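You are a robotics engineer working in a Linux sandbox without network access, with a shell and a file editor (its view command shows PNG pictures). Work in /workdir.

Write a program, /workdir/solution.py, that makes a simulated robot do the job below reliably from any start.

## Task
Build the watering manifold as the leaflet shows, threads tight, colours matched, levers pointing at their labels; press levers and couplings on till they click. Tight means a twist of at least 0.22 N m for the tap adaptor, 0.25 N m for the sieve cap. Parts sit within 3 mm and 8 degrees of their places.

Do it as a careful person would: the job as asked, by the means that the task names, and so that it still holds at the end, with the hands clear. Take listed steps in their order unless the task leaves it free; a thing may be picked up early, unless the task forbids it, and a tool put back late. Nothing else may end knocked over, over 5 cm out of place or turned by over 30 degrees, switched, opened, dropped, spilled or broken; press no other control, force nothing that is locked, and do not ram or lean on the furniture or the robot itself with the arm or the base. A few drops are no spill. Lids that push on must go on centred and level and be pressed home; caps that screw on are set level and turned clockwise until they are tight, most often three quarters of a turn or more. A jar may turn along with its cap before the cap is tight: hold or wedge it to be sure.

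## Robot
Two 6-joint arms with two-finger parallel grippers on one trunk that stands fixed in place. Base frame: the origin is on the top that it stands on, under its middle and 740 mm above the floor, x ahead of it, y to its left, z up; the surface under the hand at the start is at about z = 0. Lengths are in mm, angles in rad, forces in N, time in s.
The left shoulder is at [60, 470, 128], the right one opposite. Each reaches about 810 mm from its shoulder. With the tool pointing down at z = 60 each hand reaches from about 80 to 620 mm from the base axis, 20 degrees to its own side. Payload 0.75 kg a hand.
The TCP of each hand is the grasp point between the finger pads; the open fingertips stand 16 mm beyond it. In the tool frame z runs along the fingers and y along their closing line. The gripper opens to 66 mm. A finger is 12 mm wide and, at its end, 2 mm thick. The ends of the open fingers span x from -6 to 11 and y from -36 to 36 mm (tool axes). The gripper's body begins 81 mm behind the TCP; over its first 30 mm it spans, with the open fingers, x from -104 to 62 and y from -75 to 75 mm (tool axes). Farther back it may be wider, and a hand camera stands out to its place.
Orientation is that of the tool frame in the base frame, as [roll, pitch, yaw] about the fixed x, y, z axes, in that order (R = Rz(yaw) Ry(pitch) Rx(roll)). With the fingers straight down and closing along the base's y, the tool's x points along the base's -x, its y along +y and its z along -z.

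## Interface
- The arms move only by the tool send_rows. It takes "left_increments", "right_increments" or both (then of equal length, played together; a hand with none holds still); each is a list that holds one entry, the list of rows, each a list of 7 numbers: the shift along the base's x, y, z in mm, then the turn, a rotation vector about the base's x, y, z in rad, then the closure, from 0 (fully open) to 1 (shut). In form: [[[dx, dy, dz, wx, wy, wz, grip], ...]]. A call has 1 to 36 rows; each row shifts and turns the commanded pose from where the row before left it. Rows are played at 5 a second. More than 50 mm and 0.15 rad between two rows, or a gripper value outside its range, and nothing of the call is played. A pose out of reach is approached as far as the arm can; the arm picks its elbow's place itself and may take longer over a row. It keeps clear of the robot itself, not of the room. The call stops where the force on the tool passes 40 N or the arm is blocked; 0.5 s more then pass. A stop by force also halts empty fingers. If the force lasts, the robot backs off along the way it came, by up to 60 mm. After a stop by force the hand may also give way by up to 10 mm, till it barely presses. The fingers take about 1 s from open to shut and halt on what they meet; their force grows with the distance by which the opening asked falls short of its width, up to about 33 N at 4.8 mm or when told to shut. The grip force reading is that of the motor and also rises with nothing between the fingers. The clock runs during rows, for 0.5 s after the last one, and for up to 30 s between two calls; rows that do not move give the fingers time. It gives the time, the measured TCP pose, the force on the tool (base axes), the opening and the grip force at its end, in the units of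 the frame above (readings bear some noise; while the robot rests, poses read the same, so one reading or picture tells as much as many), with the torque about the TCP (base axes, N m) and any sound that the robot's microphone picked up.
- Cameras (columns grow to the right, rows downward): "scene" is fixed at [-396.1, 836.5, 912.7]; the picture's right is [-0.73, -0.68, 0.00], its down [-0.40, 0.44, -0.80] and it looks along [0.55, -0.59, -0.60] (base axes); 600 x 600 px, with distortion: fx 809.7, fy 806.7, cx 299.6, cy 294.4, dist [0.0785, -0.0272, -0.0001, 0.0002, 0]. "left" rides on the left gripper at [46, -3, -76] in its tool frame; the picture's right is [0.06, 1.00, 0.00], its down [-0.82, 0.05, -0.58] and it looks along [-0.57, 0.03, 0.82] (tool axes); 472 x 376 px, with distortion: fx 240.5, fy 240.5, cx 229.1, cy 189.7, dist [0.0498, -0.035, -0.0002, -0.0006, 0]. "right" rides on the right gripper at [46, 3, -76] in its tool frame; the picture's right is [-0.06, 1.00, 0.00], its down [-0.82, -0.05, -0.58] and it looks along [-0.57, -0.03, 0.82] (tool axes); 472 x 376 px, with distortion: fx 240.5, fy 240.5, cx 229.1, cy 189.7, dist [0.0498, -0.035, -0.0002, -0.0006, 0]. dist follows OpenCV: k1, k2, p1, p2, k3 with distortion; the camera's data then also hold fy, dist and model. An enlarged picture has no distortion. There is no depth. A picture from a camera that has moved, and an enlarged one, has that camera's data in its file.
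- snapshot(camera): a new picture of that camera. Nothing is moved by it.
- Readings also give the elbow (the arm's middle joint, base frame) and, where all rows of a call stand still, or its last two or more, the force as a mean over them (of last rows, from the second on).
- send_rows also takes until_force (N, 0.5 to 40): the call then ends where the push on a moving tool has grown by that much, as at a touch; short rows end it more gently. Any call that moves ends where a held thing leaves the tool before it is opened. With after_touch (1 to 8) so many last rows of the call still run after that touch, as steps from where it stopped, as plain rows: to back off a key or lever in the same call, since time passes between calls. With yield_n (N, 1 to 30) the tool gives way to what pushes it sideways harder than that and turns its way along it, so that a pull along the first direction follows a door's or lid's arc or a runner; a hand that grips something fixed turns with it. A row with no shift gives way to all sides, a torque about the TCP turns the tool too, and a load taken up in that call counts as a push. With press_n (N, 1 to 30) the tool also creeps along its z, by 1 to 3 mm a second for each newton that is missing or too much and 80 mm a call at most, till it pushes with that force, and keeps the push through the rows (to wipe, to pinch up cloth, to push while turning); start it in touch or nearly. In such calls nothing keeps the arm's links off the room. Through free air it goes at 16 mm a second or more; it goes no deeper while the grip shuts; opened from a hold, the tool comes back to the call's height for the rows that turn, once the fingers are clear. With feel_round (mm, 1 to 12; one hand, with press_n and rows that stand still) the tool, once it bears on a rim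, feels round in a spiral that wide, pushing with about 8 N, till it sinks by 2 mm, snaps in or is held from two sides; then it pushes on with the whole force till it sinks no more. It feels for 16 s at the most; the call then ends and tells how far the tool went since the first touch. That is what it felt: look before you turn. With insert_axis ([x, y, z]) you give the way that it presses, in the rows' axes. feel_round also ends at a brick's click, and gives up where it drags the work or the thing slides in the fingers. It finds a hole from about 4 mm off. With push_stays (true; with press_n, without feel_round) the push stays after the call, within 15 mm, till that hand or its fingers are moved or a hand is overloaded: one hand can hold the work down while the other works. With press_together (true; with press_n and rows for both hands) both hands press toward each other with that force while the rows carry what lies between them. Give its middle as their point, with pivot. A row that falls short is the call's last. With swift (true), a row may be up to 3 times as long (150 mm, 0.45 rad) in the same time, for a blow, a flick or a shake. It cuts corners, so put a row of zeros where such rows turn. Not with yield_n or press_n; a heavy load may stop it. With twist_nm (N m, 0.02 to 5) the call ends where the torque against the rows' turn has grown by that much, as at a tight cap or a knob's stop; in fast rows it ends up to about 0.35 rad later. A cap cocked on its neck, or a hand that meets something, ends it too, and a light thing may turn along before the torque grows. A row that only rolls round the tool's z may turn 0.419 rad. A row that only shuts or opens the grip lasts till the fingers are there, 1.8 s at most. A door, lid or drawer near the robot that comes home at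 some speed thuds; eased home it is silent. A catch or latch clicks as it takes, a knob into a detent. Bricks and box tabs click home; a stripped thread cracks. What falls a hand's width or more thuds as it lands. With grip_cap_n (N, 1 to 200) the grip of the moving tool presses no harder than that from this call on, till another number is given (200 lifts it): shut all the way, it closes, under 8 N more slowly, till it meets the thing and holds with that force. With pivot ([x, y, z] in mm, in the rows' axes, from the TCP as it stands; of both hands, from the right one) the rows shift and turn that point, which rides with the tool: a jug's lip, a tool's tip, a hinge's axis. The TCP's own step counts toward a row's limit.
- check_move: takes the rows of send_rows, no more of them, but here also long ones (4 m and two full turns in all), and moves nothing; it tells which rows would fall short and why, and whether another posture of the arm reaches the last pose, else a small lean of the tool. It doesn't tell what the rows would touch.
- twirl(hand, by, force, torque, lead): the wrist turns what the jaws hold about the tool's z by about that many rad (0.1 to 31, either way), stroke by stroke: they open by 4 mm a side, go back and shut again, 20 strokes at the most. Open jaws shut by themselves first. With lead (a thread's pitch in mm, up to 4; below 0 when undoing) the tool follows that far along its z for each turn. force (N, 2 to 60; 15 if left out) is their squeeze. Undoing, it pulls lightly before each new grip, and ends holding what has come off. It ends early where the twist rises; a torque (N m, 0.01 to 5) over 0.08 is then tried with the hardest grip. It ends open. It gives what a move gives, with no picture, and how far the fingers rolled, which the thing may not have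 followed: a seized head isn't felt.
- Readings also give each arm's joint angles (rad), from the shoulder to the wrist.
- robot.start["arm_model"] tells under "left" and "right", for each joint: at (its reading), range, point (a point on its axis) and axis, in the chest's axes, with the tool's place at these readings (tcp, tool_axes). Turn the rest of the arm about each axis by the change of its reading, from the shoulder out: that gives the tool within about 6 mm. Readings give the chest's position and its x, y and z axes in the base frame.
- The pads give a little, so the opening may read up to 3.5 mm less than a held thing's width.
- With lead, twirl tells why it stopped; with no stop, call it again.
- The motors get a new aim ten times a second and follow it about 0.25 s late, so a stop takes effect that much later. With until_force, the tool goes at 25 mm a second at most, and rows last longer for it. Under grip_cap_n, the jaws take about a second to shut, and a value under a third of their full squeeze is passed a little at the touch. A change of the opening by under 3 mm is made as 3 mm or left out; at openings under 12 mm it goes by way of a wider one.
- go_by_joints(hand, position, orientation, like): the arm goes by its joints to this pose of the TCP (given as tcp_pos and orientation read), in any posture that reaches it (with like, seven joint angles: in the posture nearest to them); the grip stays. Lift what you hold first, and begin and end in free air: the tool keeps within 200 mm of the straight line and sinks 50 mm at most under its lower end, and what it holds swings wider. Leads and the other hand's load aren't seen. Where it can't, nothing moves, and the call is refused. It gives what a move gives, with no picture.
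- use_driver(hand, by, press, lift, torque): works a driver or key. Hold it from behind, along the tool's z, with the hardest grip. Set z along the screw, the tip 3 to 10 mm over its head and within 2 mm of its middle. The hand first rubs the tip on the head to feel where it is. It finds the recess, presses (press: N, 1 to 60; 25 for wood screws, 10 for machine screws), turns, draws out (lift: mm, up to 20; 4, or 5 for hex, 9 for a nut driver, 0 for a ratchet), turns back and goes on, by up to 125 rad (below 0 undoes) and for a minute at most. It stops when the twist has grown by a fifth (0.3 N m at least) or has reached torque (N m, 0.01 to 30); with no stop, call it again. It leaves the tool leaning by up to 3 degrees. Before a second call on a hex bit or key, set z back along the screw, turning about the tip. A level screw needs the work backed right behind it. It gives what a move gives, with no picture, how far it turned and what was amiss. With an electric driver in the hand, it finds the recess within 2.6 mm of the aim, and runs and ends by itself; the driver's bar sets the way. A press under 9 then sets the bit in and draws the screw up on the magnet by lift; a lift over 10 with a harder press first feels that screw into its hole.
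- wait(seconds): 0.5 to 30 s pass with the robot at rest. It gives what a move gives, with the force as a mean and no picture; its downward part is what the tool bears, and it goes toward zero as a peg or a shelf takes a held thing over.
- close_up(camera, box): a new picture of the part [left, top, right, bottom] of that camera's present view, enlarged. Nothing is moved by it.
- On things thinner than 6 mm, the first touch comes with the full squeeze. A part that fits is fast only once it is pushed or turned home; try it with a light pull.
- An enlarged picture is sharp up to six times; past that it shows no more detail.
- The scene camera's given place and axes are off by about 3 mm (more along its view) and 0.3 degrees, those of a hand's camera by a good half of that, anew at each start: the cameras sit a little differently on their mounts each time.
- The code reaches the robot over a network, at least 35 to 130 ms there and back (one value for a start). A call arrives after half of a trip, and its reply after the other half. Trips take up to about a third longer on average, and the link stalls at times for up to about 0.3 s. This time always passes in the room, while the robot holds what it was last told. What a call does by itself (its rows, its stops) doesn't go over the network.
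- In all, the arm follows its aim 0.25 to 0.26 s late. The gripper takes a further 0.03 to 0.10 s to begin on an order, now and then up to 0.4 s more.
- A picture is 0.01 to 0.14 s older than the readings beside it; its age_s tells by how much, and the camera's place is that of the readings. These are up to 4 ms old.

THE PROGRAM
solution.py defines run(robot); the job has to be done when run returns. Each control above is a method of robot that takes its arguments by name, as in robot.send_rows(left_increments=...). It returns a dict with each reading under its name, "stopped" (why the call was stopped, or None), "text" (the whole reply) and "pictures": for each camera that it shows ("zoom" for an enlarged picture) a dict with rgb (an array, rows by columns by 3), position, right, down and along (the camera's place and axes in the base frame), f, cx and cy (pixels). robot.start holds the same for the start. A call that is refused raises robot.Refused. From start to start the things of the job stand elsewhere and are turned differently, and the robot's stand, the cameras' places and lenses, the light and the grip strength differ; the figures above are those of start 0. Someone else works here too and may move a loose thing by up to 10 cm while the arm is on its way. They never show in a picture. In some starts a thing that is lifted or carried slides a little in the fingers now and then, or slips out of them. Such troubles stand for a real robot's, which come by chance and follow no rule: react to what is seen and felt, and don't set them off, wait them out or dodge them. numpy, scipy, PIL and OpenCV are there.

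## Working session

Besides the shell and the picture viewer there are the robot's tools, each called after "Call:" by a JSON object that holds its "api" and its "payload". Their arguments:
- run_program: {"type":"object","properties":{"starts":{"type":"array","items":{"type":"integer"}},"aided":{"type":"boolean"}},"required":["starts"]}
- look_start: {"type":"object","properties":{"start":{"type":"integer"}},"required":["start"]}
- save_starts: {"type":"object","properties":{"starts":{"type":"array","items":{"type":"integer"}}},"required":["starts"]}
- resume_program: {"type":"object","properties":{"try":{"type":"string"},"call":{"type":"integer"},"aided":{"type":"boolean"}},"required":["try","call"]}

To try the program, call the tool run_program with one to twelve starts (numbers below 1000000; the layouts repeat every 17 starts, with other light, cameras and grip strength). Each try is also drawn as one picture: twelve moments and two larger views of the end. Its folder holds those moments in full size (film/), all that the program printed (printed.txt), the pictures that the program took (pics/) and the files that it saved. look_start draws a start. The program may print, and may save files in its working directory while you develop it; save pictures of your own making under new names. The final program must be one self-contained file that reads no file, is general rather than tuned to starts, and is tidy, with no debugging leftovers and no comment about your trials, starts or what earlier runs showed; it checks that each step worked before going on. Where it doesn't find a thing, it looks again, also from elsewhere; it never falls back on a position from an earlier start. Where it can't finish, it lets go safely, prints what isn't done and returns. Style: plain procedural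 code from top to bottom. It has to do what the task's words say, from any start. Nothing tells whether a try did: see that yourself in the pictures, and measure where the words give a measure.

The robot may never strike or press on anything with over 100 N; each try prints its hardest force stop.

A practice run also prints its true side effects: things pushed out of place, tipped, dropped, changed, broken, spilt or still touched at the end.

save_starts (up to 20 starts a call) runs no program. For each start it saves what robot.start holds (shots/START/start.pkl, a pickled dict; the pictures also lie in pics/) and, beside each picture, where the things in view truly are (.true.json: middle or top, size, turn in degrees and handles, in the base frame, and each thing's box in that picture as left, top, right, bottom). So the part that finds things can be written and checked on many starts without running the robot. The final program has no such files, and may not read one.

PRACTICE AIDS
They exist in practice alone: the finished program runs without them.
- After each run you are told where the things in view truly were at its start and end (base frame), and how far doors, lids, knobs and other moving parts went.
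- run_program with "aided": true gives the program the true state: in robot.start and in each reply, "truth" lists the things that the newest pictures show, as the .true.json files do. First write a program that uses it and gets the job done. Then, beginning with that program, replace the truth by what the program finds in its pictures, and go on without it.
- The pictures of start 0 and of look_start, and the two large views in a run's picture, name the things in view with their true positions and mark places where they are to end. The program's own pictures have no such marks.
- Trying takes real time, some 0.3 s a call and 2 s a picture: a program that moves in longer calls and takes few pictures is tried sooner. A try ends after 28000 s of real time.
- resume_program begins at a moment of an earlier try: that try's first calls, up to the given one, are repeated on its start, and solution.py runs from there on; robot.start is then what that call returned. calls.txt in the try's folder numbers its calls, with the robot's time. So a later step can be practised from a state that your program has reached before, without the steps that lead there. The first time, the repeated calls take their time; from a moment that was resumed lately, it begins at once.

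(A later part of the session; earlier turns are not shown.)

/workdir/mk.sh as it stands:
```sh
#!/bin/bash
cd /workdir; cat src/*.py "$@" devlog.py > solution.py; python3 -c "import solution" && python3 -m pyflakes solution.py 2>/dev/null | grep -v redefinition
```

```bash
cd /workdir && cat src/f_handle.py src/g_plan.py
```

```text
# ---------------------------------------------------------------- picking up and putting down

# A part's width across the grip, the height on it of the grip's middle, and how far the fingertips reach past that.
GRIPS = {"sieve": (31, 40, 5.5), "cap": (54.4, 14, 8), "valve": (21, 18.5, 3), "adaptor": (37.5, 12, 7),
         "lever": (20, 9, 3.5), "coupling": (30, 14, 6)}
LEVER_LENGTH, HANDLE_WIDTH, FINGERTIP = 46.0, 12.0, 16.0
# How much wider than the part the fingers open.
PLAY = 12.0
# The fingers lean about their closing line; at the tipping lean a quarter turn just keeps the gripper off the table.
PLAIN_LEANS, TIPPING_LEAN = (0.0, -0.25, 0.25, -0.5, 0.5, -0.7, 0.7), 0.66


def tips_left(place):
    """How many quarter turns a part in this pose is from standing upright."""
    return int(round(np.arccos(np.clip(place[2, 2], -1, 1)) / (np.pi / 2)))


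def grasps(part, place, leans):
    """Poses of the tool, in the part's frame, that hold it. A lying round part may also be taken from its side."""
    _, height, beyond = GRIPS[part.kind]
    place = pose(axes=levelled(part.kind, place[:3, :3]))
    sites, rolls = [((0, 0, height), angle) for angle in np.arange(24) * np.pi / 12], (0.0,)
    if part.kind == "lever":
        sites = [(middle, heading(place[:3, 0]) + quarter * np.pi / 2) for quarter in range(0, 4, 2 if tips_left(place) else 1)
                 for middle in ([(0, 0, height), (-24, 0, 8)] if quarter % 2 else [(-13, 0, 8)])]
    elif tips_left(place) == 1:
        sites = [((0, 0, min(height, 28)), heading(place[:3, 2]) + side * np.pi / 2) for side in (-1, 1)]
        rolls = (0.0, -0.3, 0.3)
    floor = apply(place, corners_of(part.solids))[:, 2].min()
    for (middle, angle), lean, roll in product(sites, leans, rolls):
        middle, line = apply(place, middle), turn(Z * angle) @ X
        down = turn(line * lean) @ -Z
        axes = turn(place[:3, 2] * roll) @ np.transpose([np.cross(line, down), line, down])
        drop = 6 * abs(axes[2, 0]) + (GRIPS[part.kind][0] + PLAY) / 2 * abs(axes[2, 1])
        depth = min(beyond, (middle[2] - floor - 3 - drop) / -axes[2, 2])
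        yield inverse(place) @ pose(middle + axes[:, 2] * (depth - FINGERTIP), axes)


def breadth(part, grasp):
    """A part's width between the fingers; a lever may also be taken by its ends or by its handle."""
    if part.kind == "lever" and abs(grasp[0, 1]) > 0.7:
        return LEVER_LENGTH
    if part.kind == "lever" and apply(grasp, FINGERTIP * Z)[0] < -14:
        return HANDLE_WIDTH
    return GRIPS[part.kind][0]


def backed(tool, distance):
    return shifted(tool, -distance * tool[:3, 2])


def room_at(arm, tool, width, bodies, rise=15):
    """The gap that the hand keeps as it comes to a grasp along its fingers and rises from it; -inf if that is out of reach."""
    if not all(reachable(arm, near, 0.03) for near in (tool, backed(tool, 30), shifted(tool, rise * Z))):
        return -np.inf
    balls = hand_balls(min(width + PLAY, 66))
    if (apply(tool, balls[:, :3])[:, 2] - balls[:, 3] < np.where(balls[:, 2] < -70, 6, 0)).any():
        return -np.inf
    way = [backed(tool, back) for back in (0, 12, 28, 48, 70)] + [shifted(tool, height * Z) for height in (15, 30)]
    as_read = links(arm, joints_for(arm, tool))[0]
    return gap(swept(balls, way), bodies, gap(swept(balls, [as_read]), [arm.keep_out], 15))


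def strain(arm, tool):
    """How awkward a pose is for the arm, in mm of room that it is worth."""
    joints = joints_for(arm, tool)
    tight = np.maximum(0.4 - np.minimum(joints - LOWEST, HIGHEST - joints), 0).sum()
    return 25 * tight + 20 * np.arccos(min(-tool[2, 2], 1)) + abs(joints[5] - joints[0])


def clear_grasps(job, part, place, leans, least_room=0.0):
    """The arms and grasps that have room to take a part from a place, the easiest first. leans holds each hand's."""
    bodies, options = bodies_of(job, part), []
    for hand in leans:
        arm = job.arms[hand]
        for grasp in grasps(part, place, leans[hand]):
            room = room_at(arm, place @ grasp, breadth(part, grasp), bodies)
            if room > least_room:
                variety = 6 * job.setbacks * job.dice.random()
                options.append((strain(arm, place @ grasp) - room - 3 * min(room, 5) + variety, arm, grasp))
    return [option[1:] for option in sorted(options, key=lambda option: option[0])]


def look_at(job, arm, part, reach):
    """Finds a known part anew in the hand's camera, within reach mm of where it was."""
    middle = middle_of(part.solids, part.place)
    view = zoom(job, arm.hand, middle, 28 + reach)
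    if not view:
        return False
    others = view["hand"] + near_to(bodies_of(job, part), middle)
    yaw = 1e-3 if part.kind != "lever" and tips_left(part.place) != 1 else 0.015 * reach
    place, score = match(view, part.solids, part.place, others, [reach, reach, 2, 1e-3, 1e-3, yaw],
                         reach * view["f"] / length(middle - view["camera"][:3, 3]), 0.5)
    if score > 0.55:
        part.place = place
    return score > 0.55


def held_pose(arm):
    return tool_pose(arm) @ arm.load.in_hand


def holds(arm):
    return arm.load is not None and -4.5 < arm.width - arm.load.width < 2.5


def look_in_hand(job, arm):
    """Measures how the held part sits between the fingers, in which it may have slid. Tells whether it was seen there."""
    part, tool = arm.load, tool_pose(arm)
    if not holds(arm):
        raise Trouble(f"the {part.kind} has slipped out of the fingers")
    start, about = tool @ part.gripped, pose(apply(tool, (0, 0, 8)), tool[:3, :3])
    view = zoom(job, arm.hand, middle_of(part.solids, start), 0.63 * length(np.ptp(corners_of(part.solids), axis=0)))
    others = view["hand"] + [job.fixtures["board"]]
    place, score = match(view, part.solids, start, others, [1.5, 1.5, 1.5, 0.01, 0.015, 0.01], 12, 0.3, about)
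    if score < 0.65:
        slid, slid_score = match(view, part.solids, start, others, [5, 1.5, 5, 0.02, 0.2, 0.02], 50, 0.3, about)
        if slid_score > max(score + 0.15, 0.55):
            place, score, part.gripped = slid, slid_score, inverse(tool) @ slid
    if score > 0.45:
        part.in_hand = inverse(tool) @ place
    return score > 0.45


def close_on(job, arm, part):
    arm.load = part
    part.gripped = part.in_hand = inverse(tool_pose(arm)) @ part.place
    set_opening(job, arm, 0)
    if not holds(arm):
        raise Trouble(f"the fingers closed to {arm.width} mm on the {part.kind}")


def pick(job, arm, part, grasp):
    """Takes a part with this grasp, looking again on the way down in case it has been moved."""
    take_turn(job, arm.hand)
    part.width, tool = breadth(part, grasp), part.place @ grasp
    arm.opening = min(part.width + PLAY, 66)
    travel(job, arm, raised(arm, tool, 70, -tool[:3, 2]))
    for reach, back in ((22, 30), (5, 8)):
        if not look_at(job, arm, part, reach):
            forget(job, part)
            job.lost = middle_of(part.solids, part.place)
            raise Trouble(f"the {part.kind} is no longer where it was")
        move(job, arm, raised(arm, part.place @ grasp, back, -tool[:3, 2]))
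    settle(job, arm, part.place @ grasp)
    if length((tool_pose(arm) - part.place @ grasp)[:3, 3]) > 5:
        raise Trouble(f"the hand doesn't get down to the {part.kind}")
    part.origin = part.place
    close_on(job, arm, part)
    part.in_hand[1, 3] = inverse(grasp)[1, 3]


def lift(job, arm):
    move(job, arm, raised(arm, tool_pose(arm), 30))
    look_in_hand(job, arm)


def draw_back(job, arm, opening):
    """Takes the push off, opens the fingers so far and draws them away."""
    ease_off(job, arm)
    set_opening(job, arm, opening, True)
    tool = tool_pose(arm)
    move(job, arm, raised(arm, tool, 45, -tool[:3, 2]))


def let_go(job, arm):
    part = arm.load
    part.place, arm.load = held_pose(arm), None
    draw_back(job, arm, part.width + PLAY)


def sink(job, arm, goal, highest, free):
    """Lowers the tool step by step over a pose till something bears it. Down to free it is in free air."""
    for height in np.arange(highest, -11, -2.5):
        creep(job, arm, shifted(goal, height * Z), height < free)
        if arm.push > TOUCH:
            break


def put_down(job, arm, place):
    """Sets the held part on the table, levelled as far as the hand has room for that."""
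    part, bodies = arm.load, bodies_of(job)
    planned = place @ inverse(part.in_hand)
    travel(job, arm, raised(arm, planned, 35))
    look_in_hand(job, arm)
    goal = place @ inverse(part.in_hand)
    if room_at(arm, goal, part.width, bodies) < 0:
        goal = resting(part.solids, (planned @ part.in_hand)[:3, :3], middle_of(part.solids, place)) @ inverse(part.in_hand)
    move(job, arm, shifted(goal, 6 * Z))
    sink(job, arm, goal, 3, 0)
    let_go(job, arm)
    part.place = shifted(place, (part.place[:3, 3] - place[:3, 3]) * [1, 1, 0])


def free_spots(job, part, arms):
    """Free spots on the table, first those that are handy for all these arms."""
    bodies = bodies_of(job, part)
    spots = [np.array((x, y, 0.0)) for x in range(100, 420, 25) for y in range(-400, 401, 25)]
    spots.sort(key=lambda spot: max(max(abs(length((spot - arm.shoulder)[:2]) - 400), 30) for arm in arms)
               + 0.1 * length(spot - part.place[:3, 3]))
    return (spot for spot in spots if gap(np.array([(*spot[:2], z, 30) for z in (6, 30)]), bodies) > 12)


def set_downs(job, arm, part, grasp, axes, taker):
    """Poses with these axes, at any heading, in which an arm with this grasp can set a part on the table."""
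    bodies = bodies_of(job, part)
    for spot in islice(free_spots(job, part, [arm, taker]), 24):
        places = [resting(part.solids, turn(Z * yaw) @ axes, spot) for yaw in np.arange(16) * np.pi / 8]
        options = [(room_at(arm, place @ grasp, breadth(part, grasp), bodies), place) for place in places]
        options = sorted(((strain(arm, place @ grasp) - room, place) for room, place in options if room > 9), key=lambda option: option[0])
        alike = part.kind != "lever" and abs(axes[2, 2]) > 0.9
        yield from (place for _, place in options[:1 if alike else None])


# ---------------------------------------------------------------- bringing a part to the arm that can fit it

def seat_pose(job, seat, board=None):
    return (job.fixtures["board"][1] if board is None else board) @ pose((*seat.spot, seat.home))


def seating(job, arm, part, grasp, seat, least_room=0.0):
    """The easiest turn of a part on its seat for an arm that holds it with this grasp; None if there is none."""
    bodies, options = bodies_of(job, part), []
    for yaw in [0.0] if part.kind == "lever" else np.arange(16) * np.pi / 8:
        turning = pose(axes=turn(Z * yaw))
        tool = seat_pose(job, seat) @ turning @ grasp
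        room = room_at(arm, tool, GRIPS[part.kind][0], bodies, seat.entry - seat.home + 14)
        if room > least_room:
            options.append((strain(arm, tool) + 2 * abs(wrapped(heading(-tool[:3, 0]))) - room, turning))
    return min(options, key=lambda option: option[0], default=(0, None))[1]


def can_fit(job, arm, part, grasp, seat):
    return breadth(part, grasp) == GRIPS[part.kind][0] and seating(job, arm, part, grasp, seat) is not None


def seat_leans(job, part, seat):
    """The hands that can put a part on this seat, each with the leans of the fingers at which it can."""
    leans = {hand: [lean for lean in PLAIN_LEANS[:1 if seat.twist else 3]
                    if any(can_fit(job, arm, part, grasp, seat) for grasp in islice(grasps(part, np.eye(4), [lean]), 6))]
             for hand, arm in job.arms.items()}
    return {hand: leans[hand] for hand in HANDS if leans[hand]}


def direct_way(job, part, place, seat):
    """An arm and a grasp that take a part from a place straight to its seat, or None. Every other try shuns tight spots."""
    tight = job.setbacks % 2 and not on_seat(job, part, seat)
    ways = clear_grasps(job, part, place, seat.leans, 6.0 * tight) if tips_left(place) == 0 else []
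    return next(((arm, grasp) for arm, grasp in ways if can_fit(job, arm, part, grasp, seat)), None)


def tippings(job, part, place, hands):
    """Arms and grasps that can turn a part a quarter toward upright, with the axes that it then has."""
    axes = levelled(part.kind, place[:3, :3])
    ways = [(arm, grasp, turn(unit(axes @ grasp[:3, 1] * [1, 1, 0]) * -np.pi / 2) @ axes)
            for arm, grasp in clear_grasps(job, part, place, dict.fromkeys(hands, [TIPPING_LEAN]))]
    return [way for way in ways if tips_left(way[2]) < tips_left(place)]


def remoteness(job, part, place, seat):
    """A rank for how much handling a part at this place still needs."""
    tips = tips_left(place)
    if tips == 0:
        return 0 if direct_way(job, part, place, seat) else 1
    return 3 * tips + (-1 if tippings(job, part, place, seat.leans) else 0 if tippings(job, part, place, HANDS) else 1)


def plan_move(job, part, seat):
    """An arm, a grasp and a place on the table that leave a part as near as may be to a direct way."""
    moves = [way for hand in HANDS for way in tippings(job, part, part.place, [hand])[:1]]
    for hand in HANDS:
        moves += [(*way, levelled(part.kind, part.place[:3, :3]))
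                  for way in clear_grasps(job, part, part.place, {hand: PLAIN_LEANS})[:3]]
    best, rank = None, remoteness(job, part, part.place, seat)
    for (arm, grasp, axes), taker in product(moves, list(seat.leans) + [None]):
        for place in set_downs(job, arm, part, grasp, axes, job.arms.get(taker, arm)):
            if rank <= max(3 * tips_left(axes) - 1, 0):
                break
            new_rank = remoteness(job, part, place, seat)
            if new_rank < rank:
                best, rank = (arm, grasp, place), new_rank
    if best is None:
        raise Trouble(f"no way is clear to take the {part.kind}")
    return best


def choose(job, seat):
    """The handiest of the parts that suit a seat."""
    if not any(part.key == seat.key for part in job.parts):
        search_everywhere(job, True)
    parts = [part for part in job.parts if part.key == seat.key]
    if not parts:
        raise Trouble(f"no {seat.name} is to be seen")
    seat.leans = seat_leans(job, parts[0], seat)
    if not seat.leans:
        raise Trouble(f"the seat of the {seat.name} is out of reach")
    trusted = sorted(parts, key=lambda part: -part.score)[:job.needed[seat.key]]
    return min(trusted, key=lambda part: (not on_seat(job, part, seat), remoteness(job, part, part.place, seat),
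                                          min(length(part.place[:3, 3] - job.arms[hand].shoulder) for hand in seat.leans)))


def on_seat(job, part, seat):
    local = inverse(seat_pose(job, seat)) @ part.place
    return length(local[:2, 3]) < 6 and local[2, 2] > 0.95 and -4 < local[2, 3] < seat.entry - seat.home + 4


def fetch(job, part, seat):
    """Stands a part up and hands it over by way of the table as needed; returns the arm that then holds it."""
    for _ in range(6):
        way = direct_way(job, part, part.place, seat)
        if way:
            pick(job, way[0], part, way[1])
            return way[0]
        arm, grasp, place = plan_move(job, part, seat)
        pick(job, arm, part, grasp)
        lift(job, arm)
        put_down(job, arm, place)
    raise Trouble(f"the {part.kind} could not be brought within reach")
```

```bash
cd /workdir && cat src/h_build.py devlog.py
```

```text
# ---------------------------------------------------------------- fitting the parts

# The leaflet's steps. For each part: the heights of its underside where it meets its seat, under which it has surely
# found that, and when it is home; and the twist reading (N m) at which its thread is surely tight.
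STEPS = [("sieve", SOCKET_TOP, 60.0, 50.8, 0), ("cap", SOCKET_TOP, 82.2, 74.3, 0.45),
         ("valve", NECK_TOP, 60.0, 54.2, 0), ("adaptor", 68.0, 66.3, 58.5, 0.42),
         ("lever", STEM_TOP, 40.0, 35.2, 0), ("coupling", 101.5, 87.0, 81.0, 0)]
# The parts that are pressed on, with the height of the face on which the fingertips bear.
PRESSED = {"lever": 16.0, "coupling": 36.1}
STROKE_END = 2.65
# Where to aim, try after try, if a part doesn't go in.
NUDGES = [(0, 0), (0, 0), (0, 0), (1, 0), (-1, 0), (0, 1), (0, -1), (1.3, 1.3), (-1.3, -1.3), (1.3, -1.3), (-1.3, 1.3)]


def list_seats(job):
    """All seats in the leaflet's order; within a step, those farthest from the arms come first."""
    seats = []
    for kind, entry, engaged, home, twist in STEPS:
        spots = {"plain": (0, SOCKET_Y)} if kind in ("sieve", "cap") else {
            colour: (STEM_X * (kind == "lever"), y) for colour, y in OUTLET_Y.items()}
        step = [SimpleNamespace(key=(kind, colour if kind in PRESSED else "plain"), spot=spot, twist=twist,
                                entry=entry, engaged=engaged, home=home,
                                name=kind if colour == "plain" else f"{kind} of the {colour} outlet")
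                for colour, spot in spots.items()]
        seats += sorted(step, key=lambda seat: abs(seat_pose(job, seat)[1, 3]))
    return seats


def sight_seat(job, arm, seat, hiding):
    """The seat's pose as the hand's camera sees the board from here, or else as the calibration has it."""
    solids, board = job.fixtures["board"]
    spot = apply(board, (*seat.spot, seat.entry))
    view = zoom(job, arm.hand, spot, 70)
    if view:
        place, share, _ = fit(view, solids, board, view["hand"] + hiding, [0.8] * 3 + [0.002] * 3, pose(spot), 6)
        board = place if share > 0.5 else board
    return seat_pose(job, seat, board)


def set_on(job, arm, seat):
    """Lowers the held part onto its seat, guided by the hand's camera. Returns the seat's pose."""
    part, entry = arm.load, seat.entry - seat.home
    turning = seating(job, arm, part, inverse(part.in_hand), seat, -3)
    if turning is None:
        raise Trouble(f"the {part.kind} sits badly in the hand")
    travel(job, arm, raised(arm, seat_pose(job, seat) @ turning @ inverse(part.in_hand), entry + 35))
    look_in_hand(job, arm)
    move(job, arm, raised(arm, seat_pose(job, seat) @ turning @ inverse(part.in_hand), entry + 12))
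    for nudge in NUDGES:
        if not look_in_hand(job, arm):
            raise Trouble(f"the {part.kind} is not seen as it should be in the hand")
        home = sight_seat(job, arm, seat, [(part.solids, held_pose(arm))])
        goal = shifted(home, (*nudge, 0)) @ turning @ inverse(part.in_hand)
        job.clicked = False
        sink(job, arm, goal, entry + 8, entry - 1)
        if held_pose(arm)[2, 3] - home[2, 3] < seat.engaged - seat.home:
            return home
        ease_off(job, arm)
        move(job, arm, raised(arm, goal, entry + 11))
    raise Trouble(f"the {part.kind} doesn't go onto its seat")


def comes_off(job, arm):
    """Whether a light pull lifts the held part off its seat."""
    start = tool_pose(arm)
    for height in np.arange(2, 15, 2):
        creep(job, arm, shifted(start, height * Z), True)
        if arm.push < -TOUCH:
            ease_off(job, arm)
            return False
    return True


def press_home(job, arm, part):
    """Presses a part down with the fingertips on its top, ever harder till it clicks."""
    top = apply(part.place, (0, 0, PRESSED[part.kind]))
    axes = plumb(arm, top)[:3, :3]
    if room_at(arm, pose(top + FINGERTIP * Z, axes), part.width, bodies_of(job, part)) < 2:
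        axes = tool_pose(arm)[:3, :3]
    goal = pose(top - FINGERTIP * axes[:, 2], axes)
    settle(job, arm, shifted(goal, 4 * Z))
    set_opening(job, arm, 0)
    sink(job, arm, goal, 1.5, 0)
    for force in range(7, 38, 3):
        if job.clicked or arm.push > 30:
            break
        send(job, arm, [bearing(arm, pose((*goal[:2, 3], tool_pose(arm)[2, 3]), axes), force)] * 2, True)
    draw_back(job, arm, part.width + PLAY)
    if not job.clicked:
        raise Trouble(f"the {part.kind} doesn't click home")


def plumb(arm, spot):
    """The tool's pose if it stood upright over a spot, at its present height and heading."""
    tool = tool_pose(arm)
    return pose((*spot[:2], tool[2, 3]), turn(Z * (heading(tool[:3, 1]) - np.pi / 2)) @ DOWN)


def grip_anew(job, arm, home):
    """Lets go of the part on its thread, turns the hand back and takes hold again."""
    part = arm.load
    part.place, arm.load = shifted(home, np.clip(held_pose(arm)[2, 3] - home[2, 3], 0, 7) * Z), None
    _, height, beyond = GRIPS[part.kind]
    level = part.place[2, 3] + height + FINGERTIP - beyond
    ease_off(job, arm)
    set_opening(job, arm, part.width + PLAY)
    settle(job, arm, pose((*home[:2, 3], level), plumb(arm, home[:, 3])[:3, :3]))
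    aim = arm.joints + arm.slack
    send(job, arm, [np.append(aim[:5], roll) for roll in np.arange(aim[5], -STROKE_END - 0.07, -0.14)], False)
    settle(job, arm, pose((*home[:2, 3], level), plumb(arm, home[:, 3])[:3, :3]))
    close_on(job, arm, part)


def screw_tight(job, arm, seat, home):
    """Turns the held part clockwise under a light push, stroke by stroke, till the twist shows that it is tight."""
    if tool_pose(arm)[2, 2] > -np.cos(0.05):
        grip_anew(job, arm, home)
    turned_by, firm = 0.0, 0
    while turned_by < 32:
        if arm.joints[5] > STROKE_END:
            grip_anew(job, arm, home)
        step = min(0.26, STROKE_END + 0.08 - arm.joints[5]) if arm.twist < 0.16 else 0.05
        aim = bearing(arm, plumb(arm, home[:, 3]), 3)
        aim[5] = arm.joints[5] + arm.slack[5] + step
        send(job, arm, [aim], True)
        turned_by, firm = turned_by + step, firm + (arm.twist > seat.twist - 0.1)
        if arm.twist > seat.twist and firm > 1 or firm > 9:
            return
    raise Trouble(f"the {arm.load.kind} doesn't come tight")


def sight_seated(job, arm, part, seat, least_score=0.4):
    """How far a part lies off its home, as a pose, if the hand's camera sees it on its seat."""
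    home = sight_seat(job, arm, seat, [(part.solids, part.place)])
    start = shifted(home, Z * np.clip(part.place[2, 3] - home[2, 3], 0, 20))
    solids, board = job.fixtures["board"]
    view = zoom(job, arm.hand, middle_of(part.solids, start), 45)
    if not view:
        return None
    others = view["hand"] + [(solids, home @ inverse(seat_pose(job, seat)) @ board)]
    place, score = match(view, part.solids, start, others, [0.7, 0.7, 8, 0.02, 0.02, 0.05], 45, 0.15)
    return inverse(home) @ place if score > least_score else None


def inspect(job, arm, part, seat):
    """Looks whether a part that was let go sits home on its seat, from other sides too if it doesn't seem to."""
    start, seen = tool_pose(arm), False
    for roll in (0, 0.8, -0.8):
        if roll:
            higher = raised(arm, start, 25, -start[:3, 2]) @ pose(axes=turn(Z * roll))
            if not reachable(arm, higher):
                continue
            travel(job, arm, higher)
        miss = sight_seated(job, arm, part, seat)
        if miss is not None:
            part.place, seen = seat_pose(job, seat) @ miss, True
            if length(miss[:2, 3]) < 2 and -3 < miss[2, 3] < 2.5 and length(turn_of(miss)[:3 if part.kind == "lever" else 2]) < 0.1:
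                return
    if not seen:
        forget(job, part)
        job.lost = seat_pose(job, seat)[:3, 3]
    raise Trouble(f"the {part.kind} is not " + ("home" if seen else "seen on its seat"))


def install(job, seat):
    job.seat = seat
    part = choose(job, seat)
    seated = on_seat(job, part, seat)
    arm = fetch(job, part, seat)
    if seated and not comes_off(job, arm):
        home = sight_seat(job, arm, seat, [(part.solids, held_pose(arm))])
    else:
        lift(job, arm)
        home = set_on(job, arm, seat)
    if seat.twist:
        screw_tight(job, arm, seat, home)
    let_go(job, arm)
    if part.kind in PRESSED and not job.clicked:
        part.place[:2, 3] = home[:2, 3]
        press_home(job, arm, part)
    inspect(job, arm, part, seat)
    forget(job, part)
    job.needed[seat.key] -= 1
    job.parts = [other for other in job.parts if job.needed[other.key]]
    solids, board = job.fixtures["board"]
    fitted = [solid(body["colour"], body["points"] + (*seat.spot, seat.home)) for body in part.solids]
    job.fixtures["board"] = (solids + fitted, board)


# ---------------------------------------------------------------- the whole job

def empty_hand(job, arm):
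    """Lets go of what a hand holds where that is borne, or else sets it on the table."""
    part = arm.load
    if not holds(arm):
        forget(job, part)
        job.lost, arm.load = tool_pose(arm)[:3, 3] * [1, 1, 0], None
        set_opening(job, arm, part.width + PLAY)
        return
    part.place = held_pose(arm)
    lowest = apply(part.place, corners_of(part.solids))[:, 2].min()
    if lowest < 3 or on_seat(job, part, job.seat) and lowest < job.seat.engaged + 1:
        let_go(job, arm)
        return
    move(job, arm, raised(arm, tool_pose(arm), 20))
    axes = levelled(part.kind, part.place[:3, :3])
    place = next(set_downs(job, arm, part, inverse(part.in_hand), axes, arm), part.origin)
    put_down(job, arm, place)


def search_seat(job, seat):
    """Looks whether a part that has gone astray sits on its seat."""
    home = seat_pose(job, seat)
    arm = take_turn(job, nearest_hand(job, home[:3, 3]))
    yaw = heading(home[:3, 3] - arm.shoulder)
    look_from(job, arm, home[:3, 3] - turn(Z * yaw) @ (70 * X), yaw, False, home[:3, 3])
    for height in (0, seat.entry - seat.home):
        part = make_part(seat.key, shifted(home, height * Z), 1.0)
        miss = sight_seated(job, arm, part, seat, 0.6)
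        if miss is not None:
            part.place = home @ miss
            if on_seat(job, part, seat):
                job.parts.append(part)
                return


def recover(job):
    """Empties the hands after some trouble, draws them up, and looks for a part that has gone astray."""
    for arm in job.arms.values():
        if arm.load:
            empty_hand(job, arm)
        if tool_pose(arm)[2, 3] < 130:
            draw_back(job, arm, max(arm.opening, 25))
    if job.lost is not None:
        if length((job.lost - seat_pose(job, job.seat)[:3, 3])[:2]) < 60:
            search_seat(job, job.seat)
        search_around(job, job.lost)
        job.lost = None


def persist(job, name, step, *arguments):
    """Tries a step till it works, setting things right in between. Tells whether it did."""
    for job.setbacks in range(8):
        try:
            if job.setbacks:
                recover(job)
            step(job, *arguments)
            return True
        except (Trouble, job.robot.Refused) as trouble:
            print(f"{name}: {trouble}")
    return False


def prepare(job):
    """Calibrates both arms on the board and finds what stands on the table."""
    views = []
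    for hand in HANDS:
        views += find_board(job, take_turn(job, hand))
        find_bystanders(job, views)
        views += survey(job, hand, SURVEY_VIEWS)
    find_bystanders(job, views)
    search_everywhere(job, False)


def finish(job):
    for arm in job.arms.values():
        if arm.load:
            empty_hand(job, arm)
        park(job, arm)


def run(robot):
    arms = {hand: make_arm(robot, hand) for hand in HANDS}
    feet = {hand: (ARM_FOOT, pose(arm.shoulder * [1, 1, 0])) for hand, arm in arms.items()}
    job = SimpleNamespace(robot=robot, arms=arms, fixtures={"post": (POST, pose()), **feet}, parts=[], needed=dict(COUNTS),
                          sightings=[], levels={}, seat=None, lost=None, clicked=False, dice=np.random.default_rng(1))
    undone = ["everything"]
    if persist(job, "looking round", prepare):
        seats = list_seats(job)
        while seats and persist(job, seats[0].name, install, seats[0]):
            seats.pop(0)
        undone = [seat.name for seat in seats]
    persist(job, "taking the hands away", finish)
    print("Not done: " + ", ".join(undone) if undone else "The manifold is built.")


# ---------------------------------------------------------------- DEV ONLY
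import pickle as _pk, time as _tm, traceback as _tb
np.set_printoptions(precision=2, suppress=True, linewidth=200)
class _Log:
    def __init__(s, robot):
        s.r = robot; s.start = robot.start; s.Refused = robot.Refused; s.log = []; s.n = 0; s.time = 0; s.truth = robot.start.get('truth')
        s.log.append(('start', {}, s.strip(robot.start), None))
    def strip(s, r):
        o = {k: v for k, v in r.items() if k != 'pictures'}
        o['pictures'] = {c: {k: v for k, v in p.items() if k != 'rgb'} for c, p in r.get('pictures', {}).items()}
        return o
    def __getattr__(s, name):
        def f(**kw):
            r = getattr(s.r, name)(**kw); s.n += 1; s.time = r.get('time', s.time); s.truth = r.get('truth', s.truth); s.last = r
            s.log.append((name, kw, s.strip(r), {}))
            for l in r['text'].split('\n'):
                if any(w in l for w in ('sound', 'heard', 'click', 'thud', 'crack', 'reach', 'stopped')) and l != 'heard: snap': say('   !!', l[:200])
            return r
        return f
_D = SimpleNamespace(L=None, fits=[], notes=[], job=None)
import builtins as _bi
def say(*a):
    with open('say.txt', 'a') as f: _bi.print('[%d %.0fs]' % (_D.L.n, _D.L.time), *a, file=f)
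def print(*a):
    say('PRINT', *a); _D.last_print = a[0][:60]
def _slim(bodies):
    out = []
    for s, p in bodies:
        k = [k for k, v in list(SHAPES.items()) + [('board', BOARD)] if v is s]
        if len(s) >= len(BOARD) and s[0] is BOARD[0] and not k: out.append((('board+', [(x['colour'], x['points'][::1].astype(np.float32)) for x in s[len(BOARD):]]), p)); continue
        out.append((k[0] if k else [(x['colour'], x['points']) for x in s], p))
    return out
_picture = picture
def picture(job, camera, box=None):
    v = _picture(job, camera, box); v['n'] = _D.L.n; _D.job = job
    _D.L.log[-1][3].update(camera=v['camera'], level=v['level'], name=camera, hand=_slim(v['hand']), eye=v.get('eye'), bodies=_slim(bodies_of(job)))
    return v
_fit = fit
def fit(view, solids, start, others, spread, about=None, reach=6.0):
    r = _fit(view, solids, start, others, spread, about, reach)
    _D.fits.append(dict(n=view['n'], key=_slim([(solids, 0)])[0][0], start=start, others=_slim(others), spread=spread, about=about, reach=reach, place=r[0], share=r[1]))
    return r
_identify = identify
def identify(job, view, spot, keys, fallen, *a):
    t = _tm.process_time(); r = _identify(job, view, spot, keys, fallen, *a)
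    _D.notes.append(('identify', view['n'], spot, r, _tm.process_time() - t)); return r
def _wrap(name, show):
    f = globals()[name]
    def g(*a, **k):
        t = _tm.process_time(); r = f(*a, **k); say(name, *show(r, *a, **k), *(['cpu %.0f' % (_tm.process_time() - t)] if _tm.process_time() - t > 5 else [])); return r
    globals()[name] = g
def _rel(job, arm):
    return (inverse(job.fixtures['board'][1]) @ held_pose(arm))[:3, 3]
_wrap('prepare', lambda r, job: (missing(job), len(job.parts), sorted(job.fixtures)))
_wrap('choose', lambda r, job, seat: ('=====', seat.name, r.place[:3, 3], seat.leans))
_wrap('plan_move', lambda r, *a: (r[0].hand, r[2][:3, 3], 'tips', tips_left(r[2]), 'q', joints_for(r[0], r[2] @ r[1])))
_wrap('pick', lambda r, job, arm, part, grasp: (arm.hand, part.place[:3, 3], 'w', arm.width, 'q', arm.joints))
_wrap('look_in_hand', lambda r, job, arm: (' ', r, arm.load.in_hand[:3, 3], arm.load.in_hand[:3, 2], round(_D.fits[-1]['share'], 2)))
_wrap('sight_seat', lambda r, job, arm, seat, h: (' ', r[:3, 3] - seat_pose(job, seat)[:3, 3], round(_D.fits[-1]['share'], 2)))
_wrap('put_down', lambda r, job, arm, place: (place[:3, 3],))
_wrap('sink', lambda r, job, arm, goal, *a: ('  h %.1f' % (tool_pose(arm) - goal)[2, 3], _rel(job, arm) if arm.load else '', 'off', (tool_pose(arm) - goal)[:2, 3], arm.push))
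_wrap('press_home', lambda r, job, arm, part: ([(e[2][arm.hand + '_ft_force'][2], e[2].get('heard')) if e[2].get('heard') else e[2][arm.hand + '_ft_force'][2] for e in _D.L.log[-9:-1] if e[0] == 'send_rows'],))
_wrap('comes_off', lambda r, job, arm: (r, arm.push))
_wrap('grip_anew', lambda r, job, arm, home: (_rel(job, arm), arm.width))
_wrap('screw_tight', lambda r, job, arm, *a: (_rel(job, arm), [e[2][arm.hand + '_moment'][2] for e in _D.L.log[-8:] if e[0] == 'send_rows']))
_wrap('sight_seated', lambda r, job, arm, part, seat, *a: (seat.name, *((None,) if r is None else (r[:3, 3], turn_of(r))), round(_D.fits[-1]['share'], 2)))
_wrap('recover', lambda r, job: (missing(job),))
_note = note_part
def note_part(job, key, place, score):
    r = _note(job, key, place, score)
    if r and job.seat: say('note_part', key, middle_of(SHAPES[key], place), 'up', place[2, :3], round(score, 2))
    return r
_run = globals().get('main') or run
def run(robot):
    _D.L = L = _Log(robot)
    try:
        _run(L)
    except Exception:
        say('CRASH', _tb.format_exc(limit=-6)); _bi.print('CRASH')
    finally:
        j = _D.job
        _pk.dump(L.log, open('log.pkl', 'wb'))
        _pk.dump(dict(fits=_D.fits, notes=_D.notes, job=j and dict(arms={h: {k: v for k, v in vars(a).items() if k != 'load'} for h, a in j.arms.items()}, fixtures={k: v[1] for k, v in j.fixtures.items()},
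                 parts=[(p.key, p.place, p.score) for p in j.parts], sightings=j.sightings)), open('dev.pkl', 'wb'))
        say('end; cpu %.0f' % _tm.process_time()); _bi.print(getattr(_D, 'last_print', ''))
```

```bash
cd /workdir && ./mk.sh && ls runs | tail -5
```

```text
(no output)
```

```bash
cd /workdir && ls -la runs | tail -12; ls -la; df -h /workdir | tail -1
```

```text
drwxr-xr-x  4 agent agent 4096 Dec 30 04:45 018_start2
drwxr-xr-x  4 agent agent 4096 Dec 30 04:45 018_start3
drwxr-xr-x  4 agent agent 4096 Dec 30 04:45 018_start4
drwxr-xr-x  4 agent agent 4096 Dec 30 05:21 019_start1
drwxr-xr-x  4 agent agent 4096 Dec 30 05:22 019_start11
drwxr-xr-x  4 agent agent 4096 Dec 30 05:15 019_start2
drwxr-xr-x  4 agent agent 4096 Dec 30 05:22 019_start5
drwxr-xr-x  4 agent agent 4096 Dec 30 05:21 019_start6
drwxr-xr-x  4 agent agent 4096 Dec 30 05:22 019_start9
drwxr-xr-x  4 agent agent 4096 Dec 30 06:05 020_start0
drwxr-xr-x  4 agent agent 4096 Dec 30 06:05 020_start1
drwxr-xr-x  4 agent agent 4096 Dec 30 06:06 020_start2
total 778884
drwxr-xr-x  9 agent agent      4096 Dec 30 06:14 .
drwxr-xr-x 22 root  root       4096 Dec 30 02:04 ..
-rw-r--r--  1 agent agent       748 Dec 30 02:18 dev.py
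-rw-r--r--  1 agent agent      5470 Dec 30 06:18 devlog.py
-rw-r--r--  1 agent agent      2339 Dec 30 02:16 e1.py
-rw-r--r--  1 agent agent      1423 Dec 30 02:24 e2.py
-rw-r--r--  1 agent agent      1270 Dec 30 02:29 e3.py
-rw-r--r--  1 agent agent      5581 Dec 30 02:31 e4.py
-rw-r--r--  1 agent agent      6517 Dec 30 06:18 e_tmp.py
-rw-r--r--  1 agent agent       559 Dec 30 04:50 ed.py
-rw-r--r--  1 agent agent      1850 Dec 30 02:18 g1.py
-rw-r--r--  1 agent agent 386989618 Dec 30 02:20 g2.pkl
-rw-r--r--  1 agent agent      5522 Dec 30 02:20 g2.py
-rw-r--r--  1 agent agent      1880 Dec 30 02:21 g3.py
-rw-r--r--  1 agent agent       942 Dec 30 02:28 g4.py
-rw-r--r--  1 agent agent 409569441 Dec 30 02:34 g5.pkl
-rw-r--r--  1 agent agent      1289 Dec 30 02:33 g5.py
-rw-r--r--  1 agent agent    669975 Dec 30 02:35 g6.pkl
-rw-r--r--  1 agent agent       954 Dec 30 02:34 g6.py
-rw-r--r--  1 agent agent      3178 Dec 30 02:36 g7.py
-rw-r--r--  1 agent agent       559 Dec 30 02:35 gb.pkl
-rw-r--r--  1 agent agent       576 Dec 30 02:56 gp.pkl
-rw-r--r--  1 agent agent      1323 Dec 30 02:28 k1.py
-rw-r--r--  1 agent agent      1372 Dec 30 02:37 k2.py
-rw-r--r--  1 agent agent       805 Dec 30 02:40 k3.py
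-rw-r--r--  1 agent agent       764 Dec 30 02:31 kin_dev.txt
-rw-r--r--  1 agent agent      5300 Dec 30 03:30 lib.py
-rw-r--r--  1 agent agent       949 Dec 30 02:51 m1.py
-rw-r--r--  1 agent agent      3269 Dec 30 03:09 m2.py
-rw-r--r--  1 agent agent      2697 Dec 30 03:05 m3.py
-rw-r--r--  1 agent agent       245 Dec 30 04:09 m4.py
-rw-r--r--  1 agent agent      2158 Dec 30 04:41 m5.py
-rw-r--r--  1 agent agent      3069 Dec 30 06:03 m6.py
-rwxr-xr-x  1 agent agent       167 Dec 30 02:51 mk.sh
-rw-r--r--  1 agent agent       858 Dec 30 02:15 mont.py
-rw-r--r--  1 agent agent      2471 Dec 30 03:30 p1.py
-rw-r--r--  1 agent agent      2957 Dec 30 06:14 p2.py
drwxr-xr-x  2 agent agent      4096 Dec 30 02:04 pics
-rw-r--r--  1 agent agent      3476 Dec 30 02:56 r1.py
drwxr-xr-x 55 agent agent      4096 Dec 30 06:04 runs
-rw-r--r--  1 agent agent       812 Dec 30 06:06 s1.py
-rw-r--r--  1 agent agent       805 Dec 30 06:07 s2.py
-rw-r--r--  1 agent agent      1384 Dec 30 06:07 s3.py
-rw-r--r--  1 agent agent       635 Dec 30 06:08 s4.py
-rw-r--r--  1 agent agent      2209 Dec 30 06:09 s5.py
-rw-r--r--  1 agent agent      3943 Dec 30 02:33 shapes_dev.py
drwxr-xr-x 19 agent agent      4096 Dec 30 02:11 shots
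-rw-r--r--  1 agent agent     83619 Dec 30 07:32 solution.py
drwxr-xr-x  2 agent agent      4096 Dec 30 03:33 src
drwxr-xr-x  2 agent agent      4096 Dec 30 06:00 src_019
drwxr-xr-x  3 agent agent      4096 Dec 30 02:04 start0
-rw-r--r--  1 agent agent       160 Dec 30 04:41 startkeys.txt
-rw-r--r--  1 agent agent       547 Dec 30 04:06 t.py
-rw-r--r--  1 agent agent       406 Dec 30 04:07 t2.py
-rw-r--r--  1 agent agent       669 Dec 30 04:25 t3.py
-rw-r--r--  1 agent agent      1207 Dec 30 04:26 t4.py
-rw-r--r--  1 agent agent       985 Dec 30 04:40 t5.py
-rw-r--r--  1 agent agent      1449 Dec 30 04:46 t6.py
drwxr-xr-x  2 agent agent      4096 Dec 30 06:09 v
/dev/vda        252G  3.9G   78G   5% /
```

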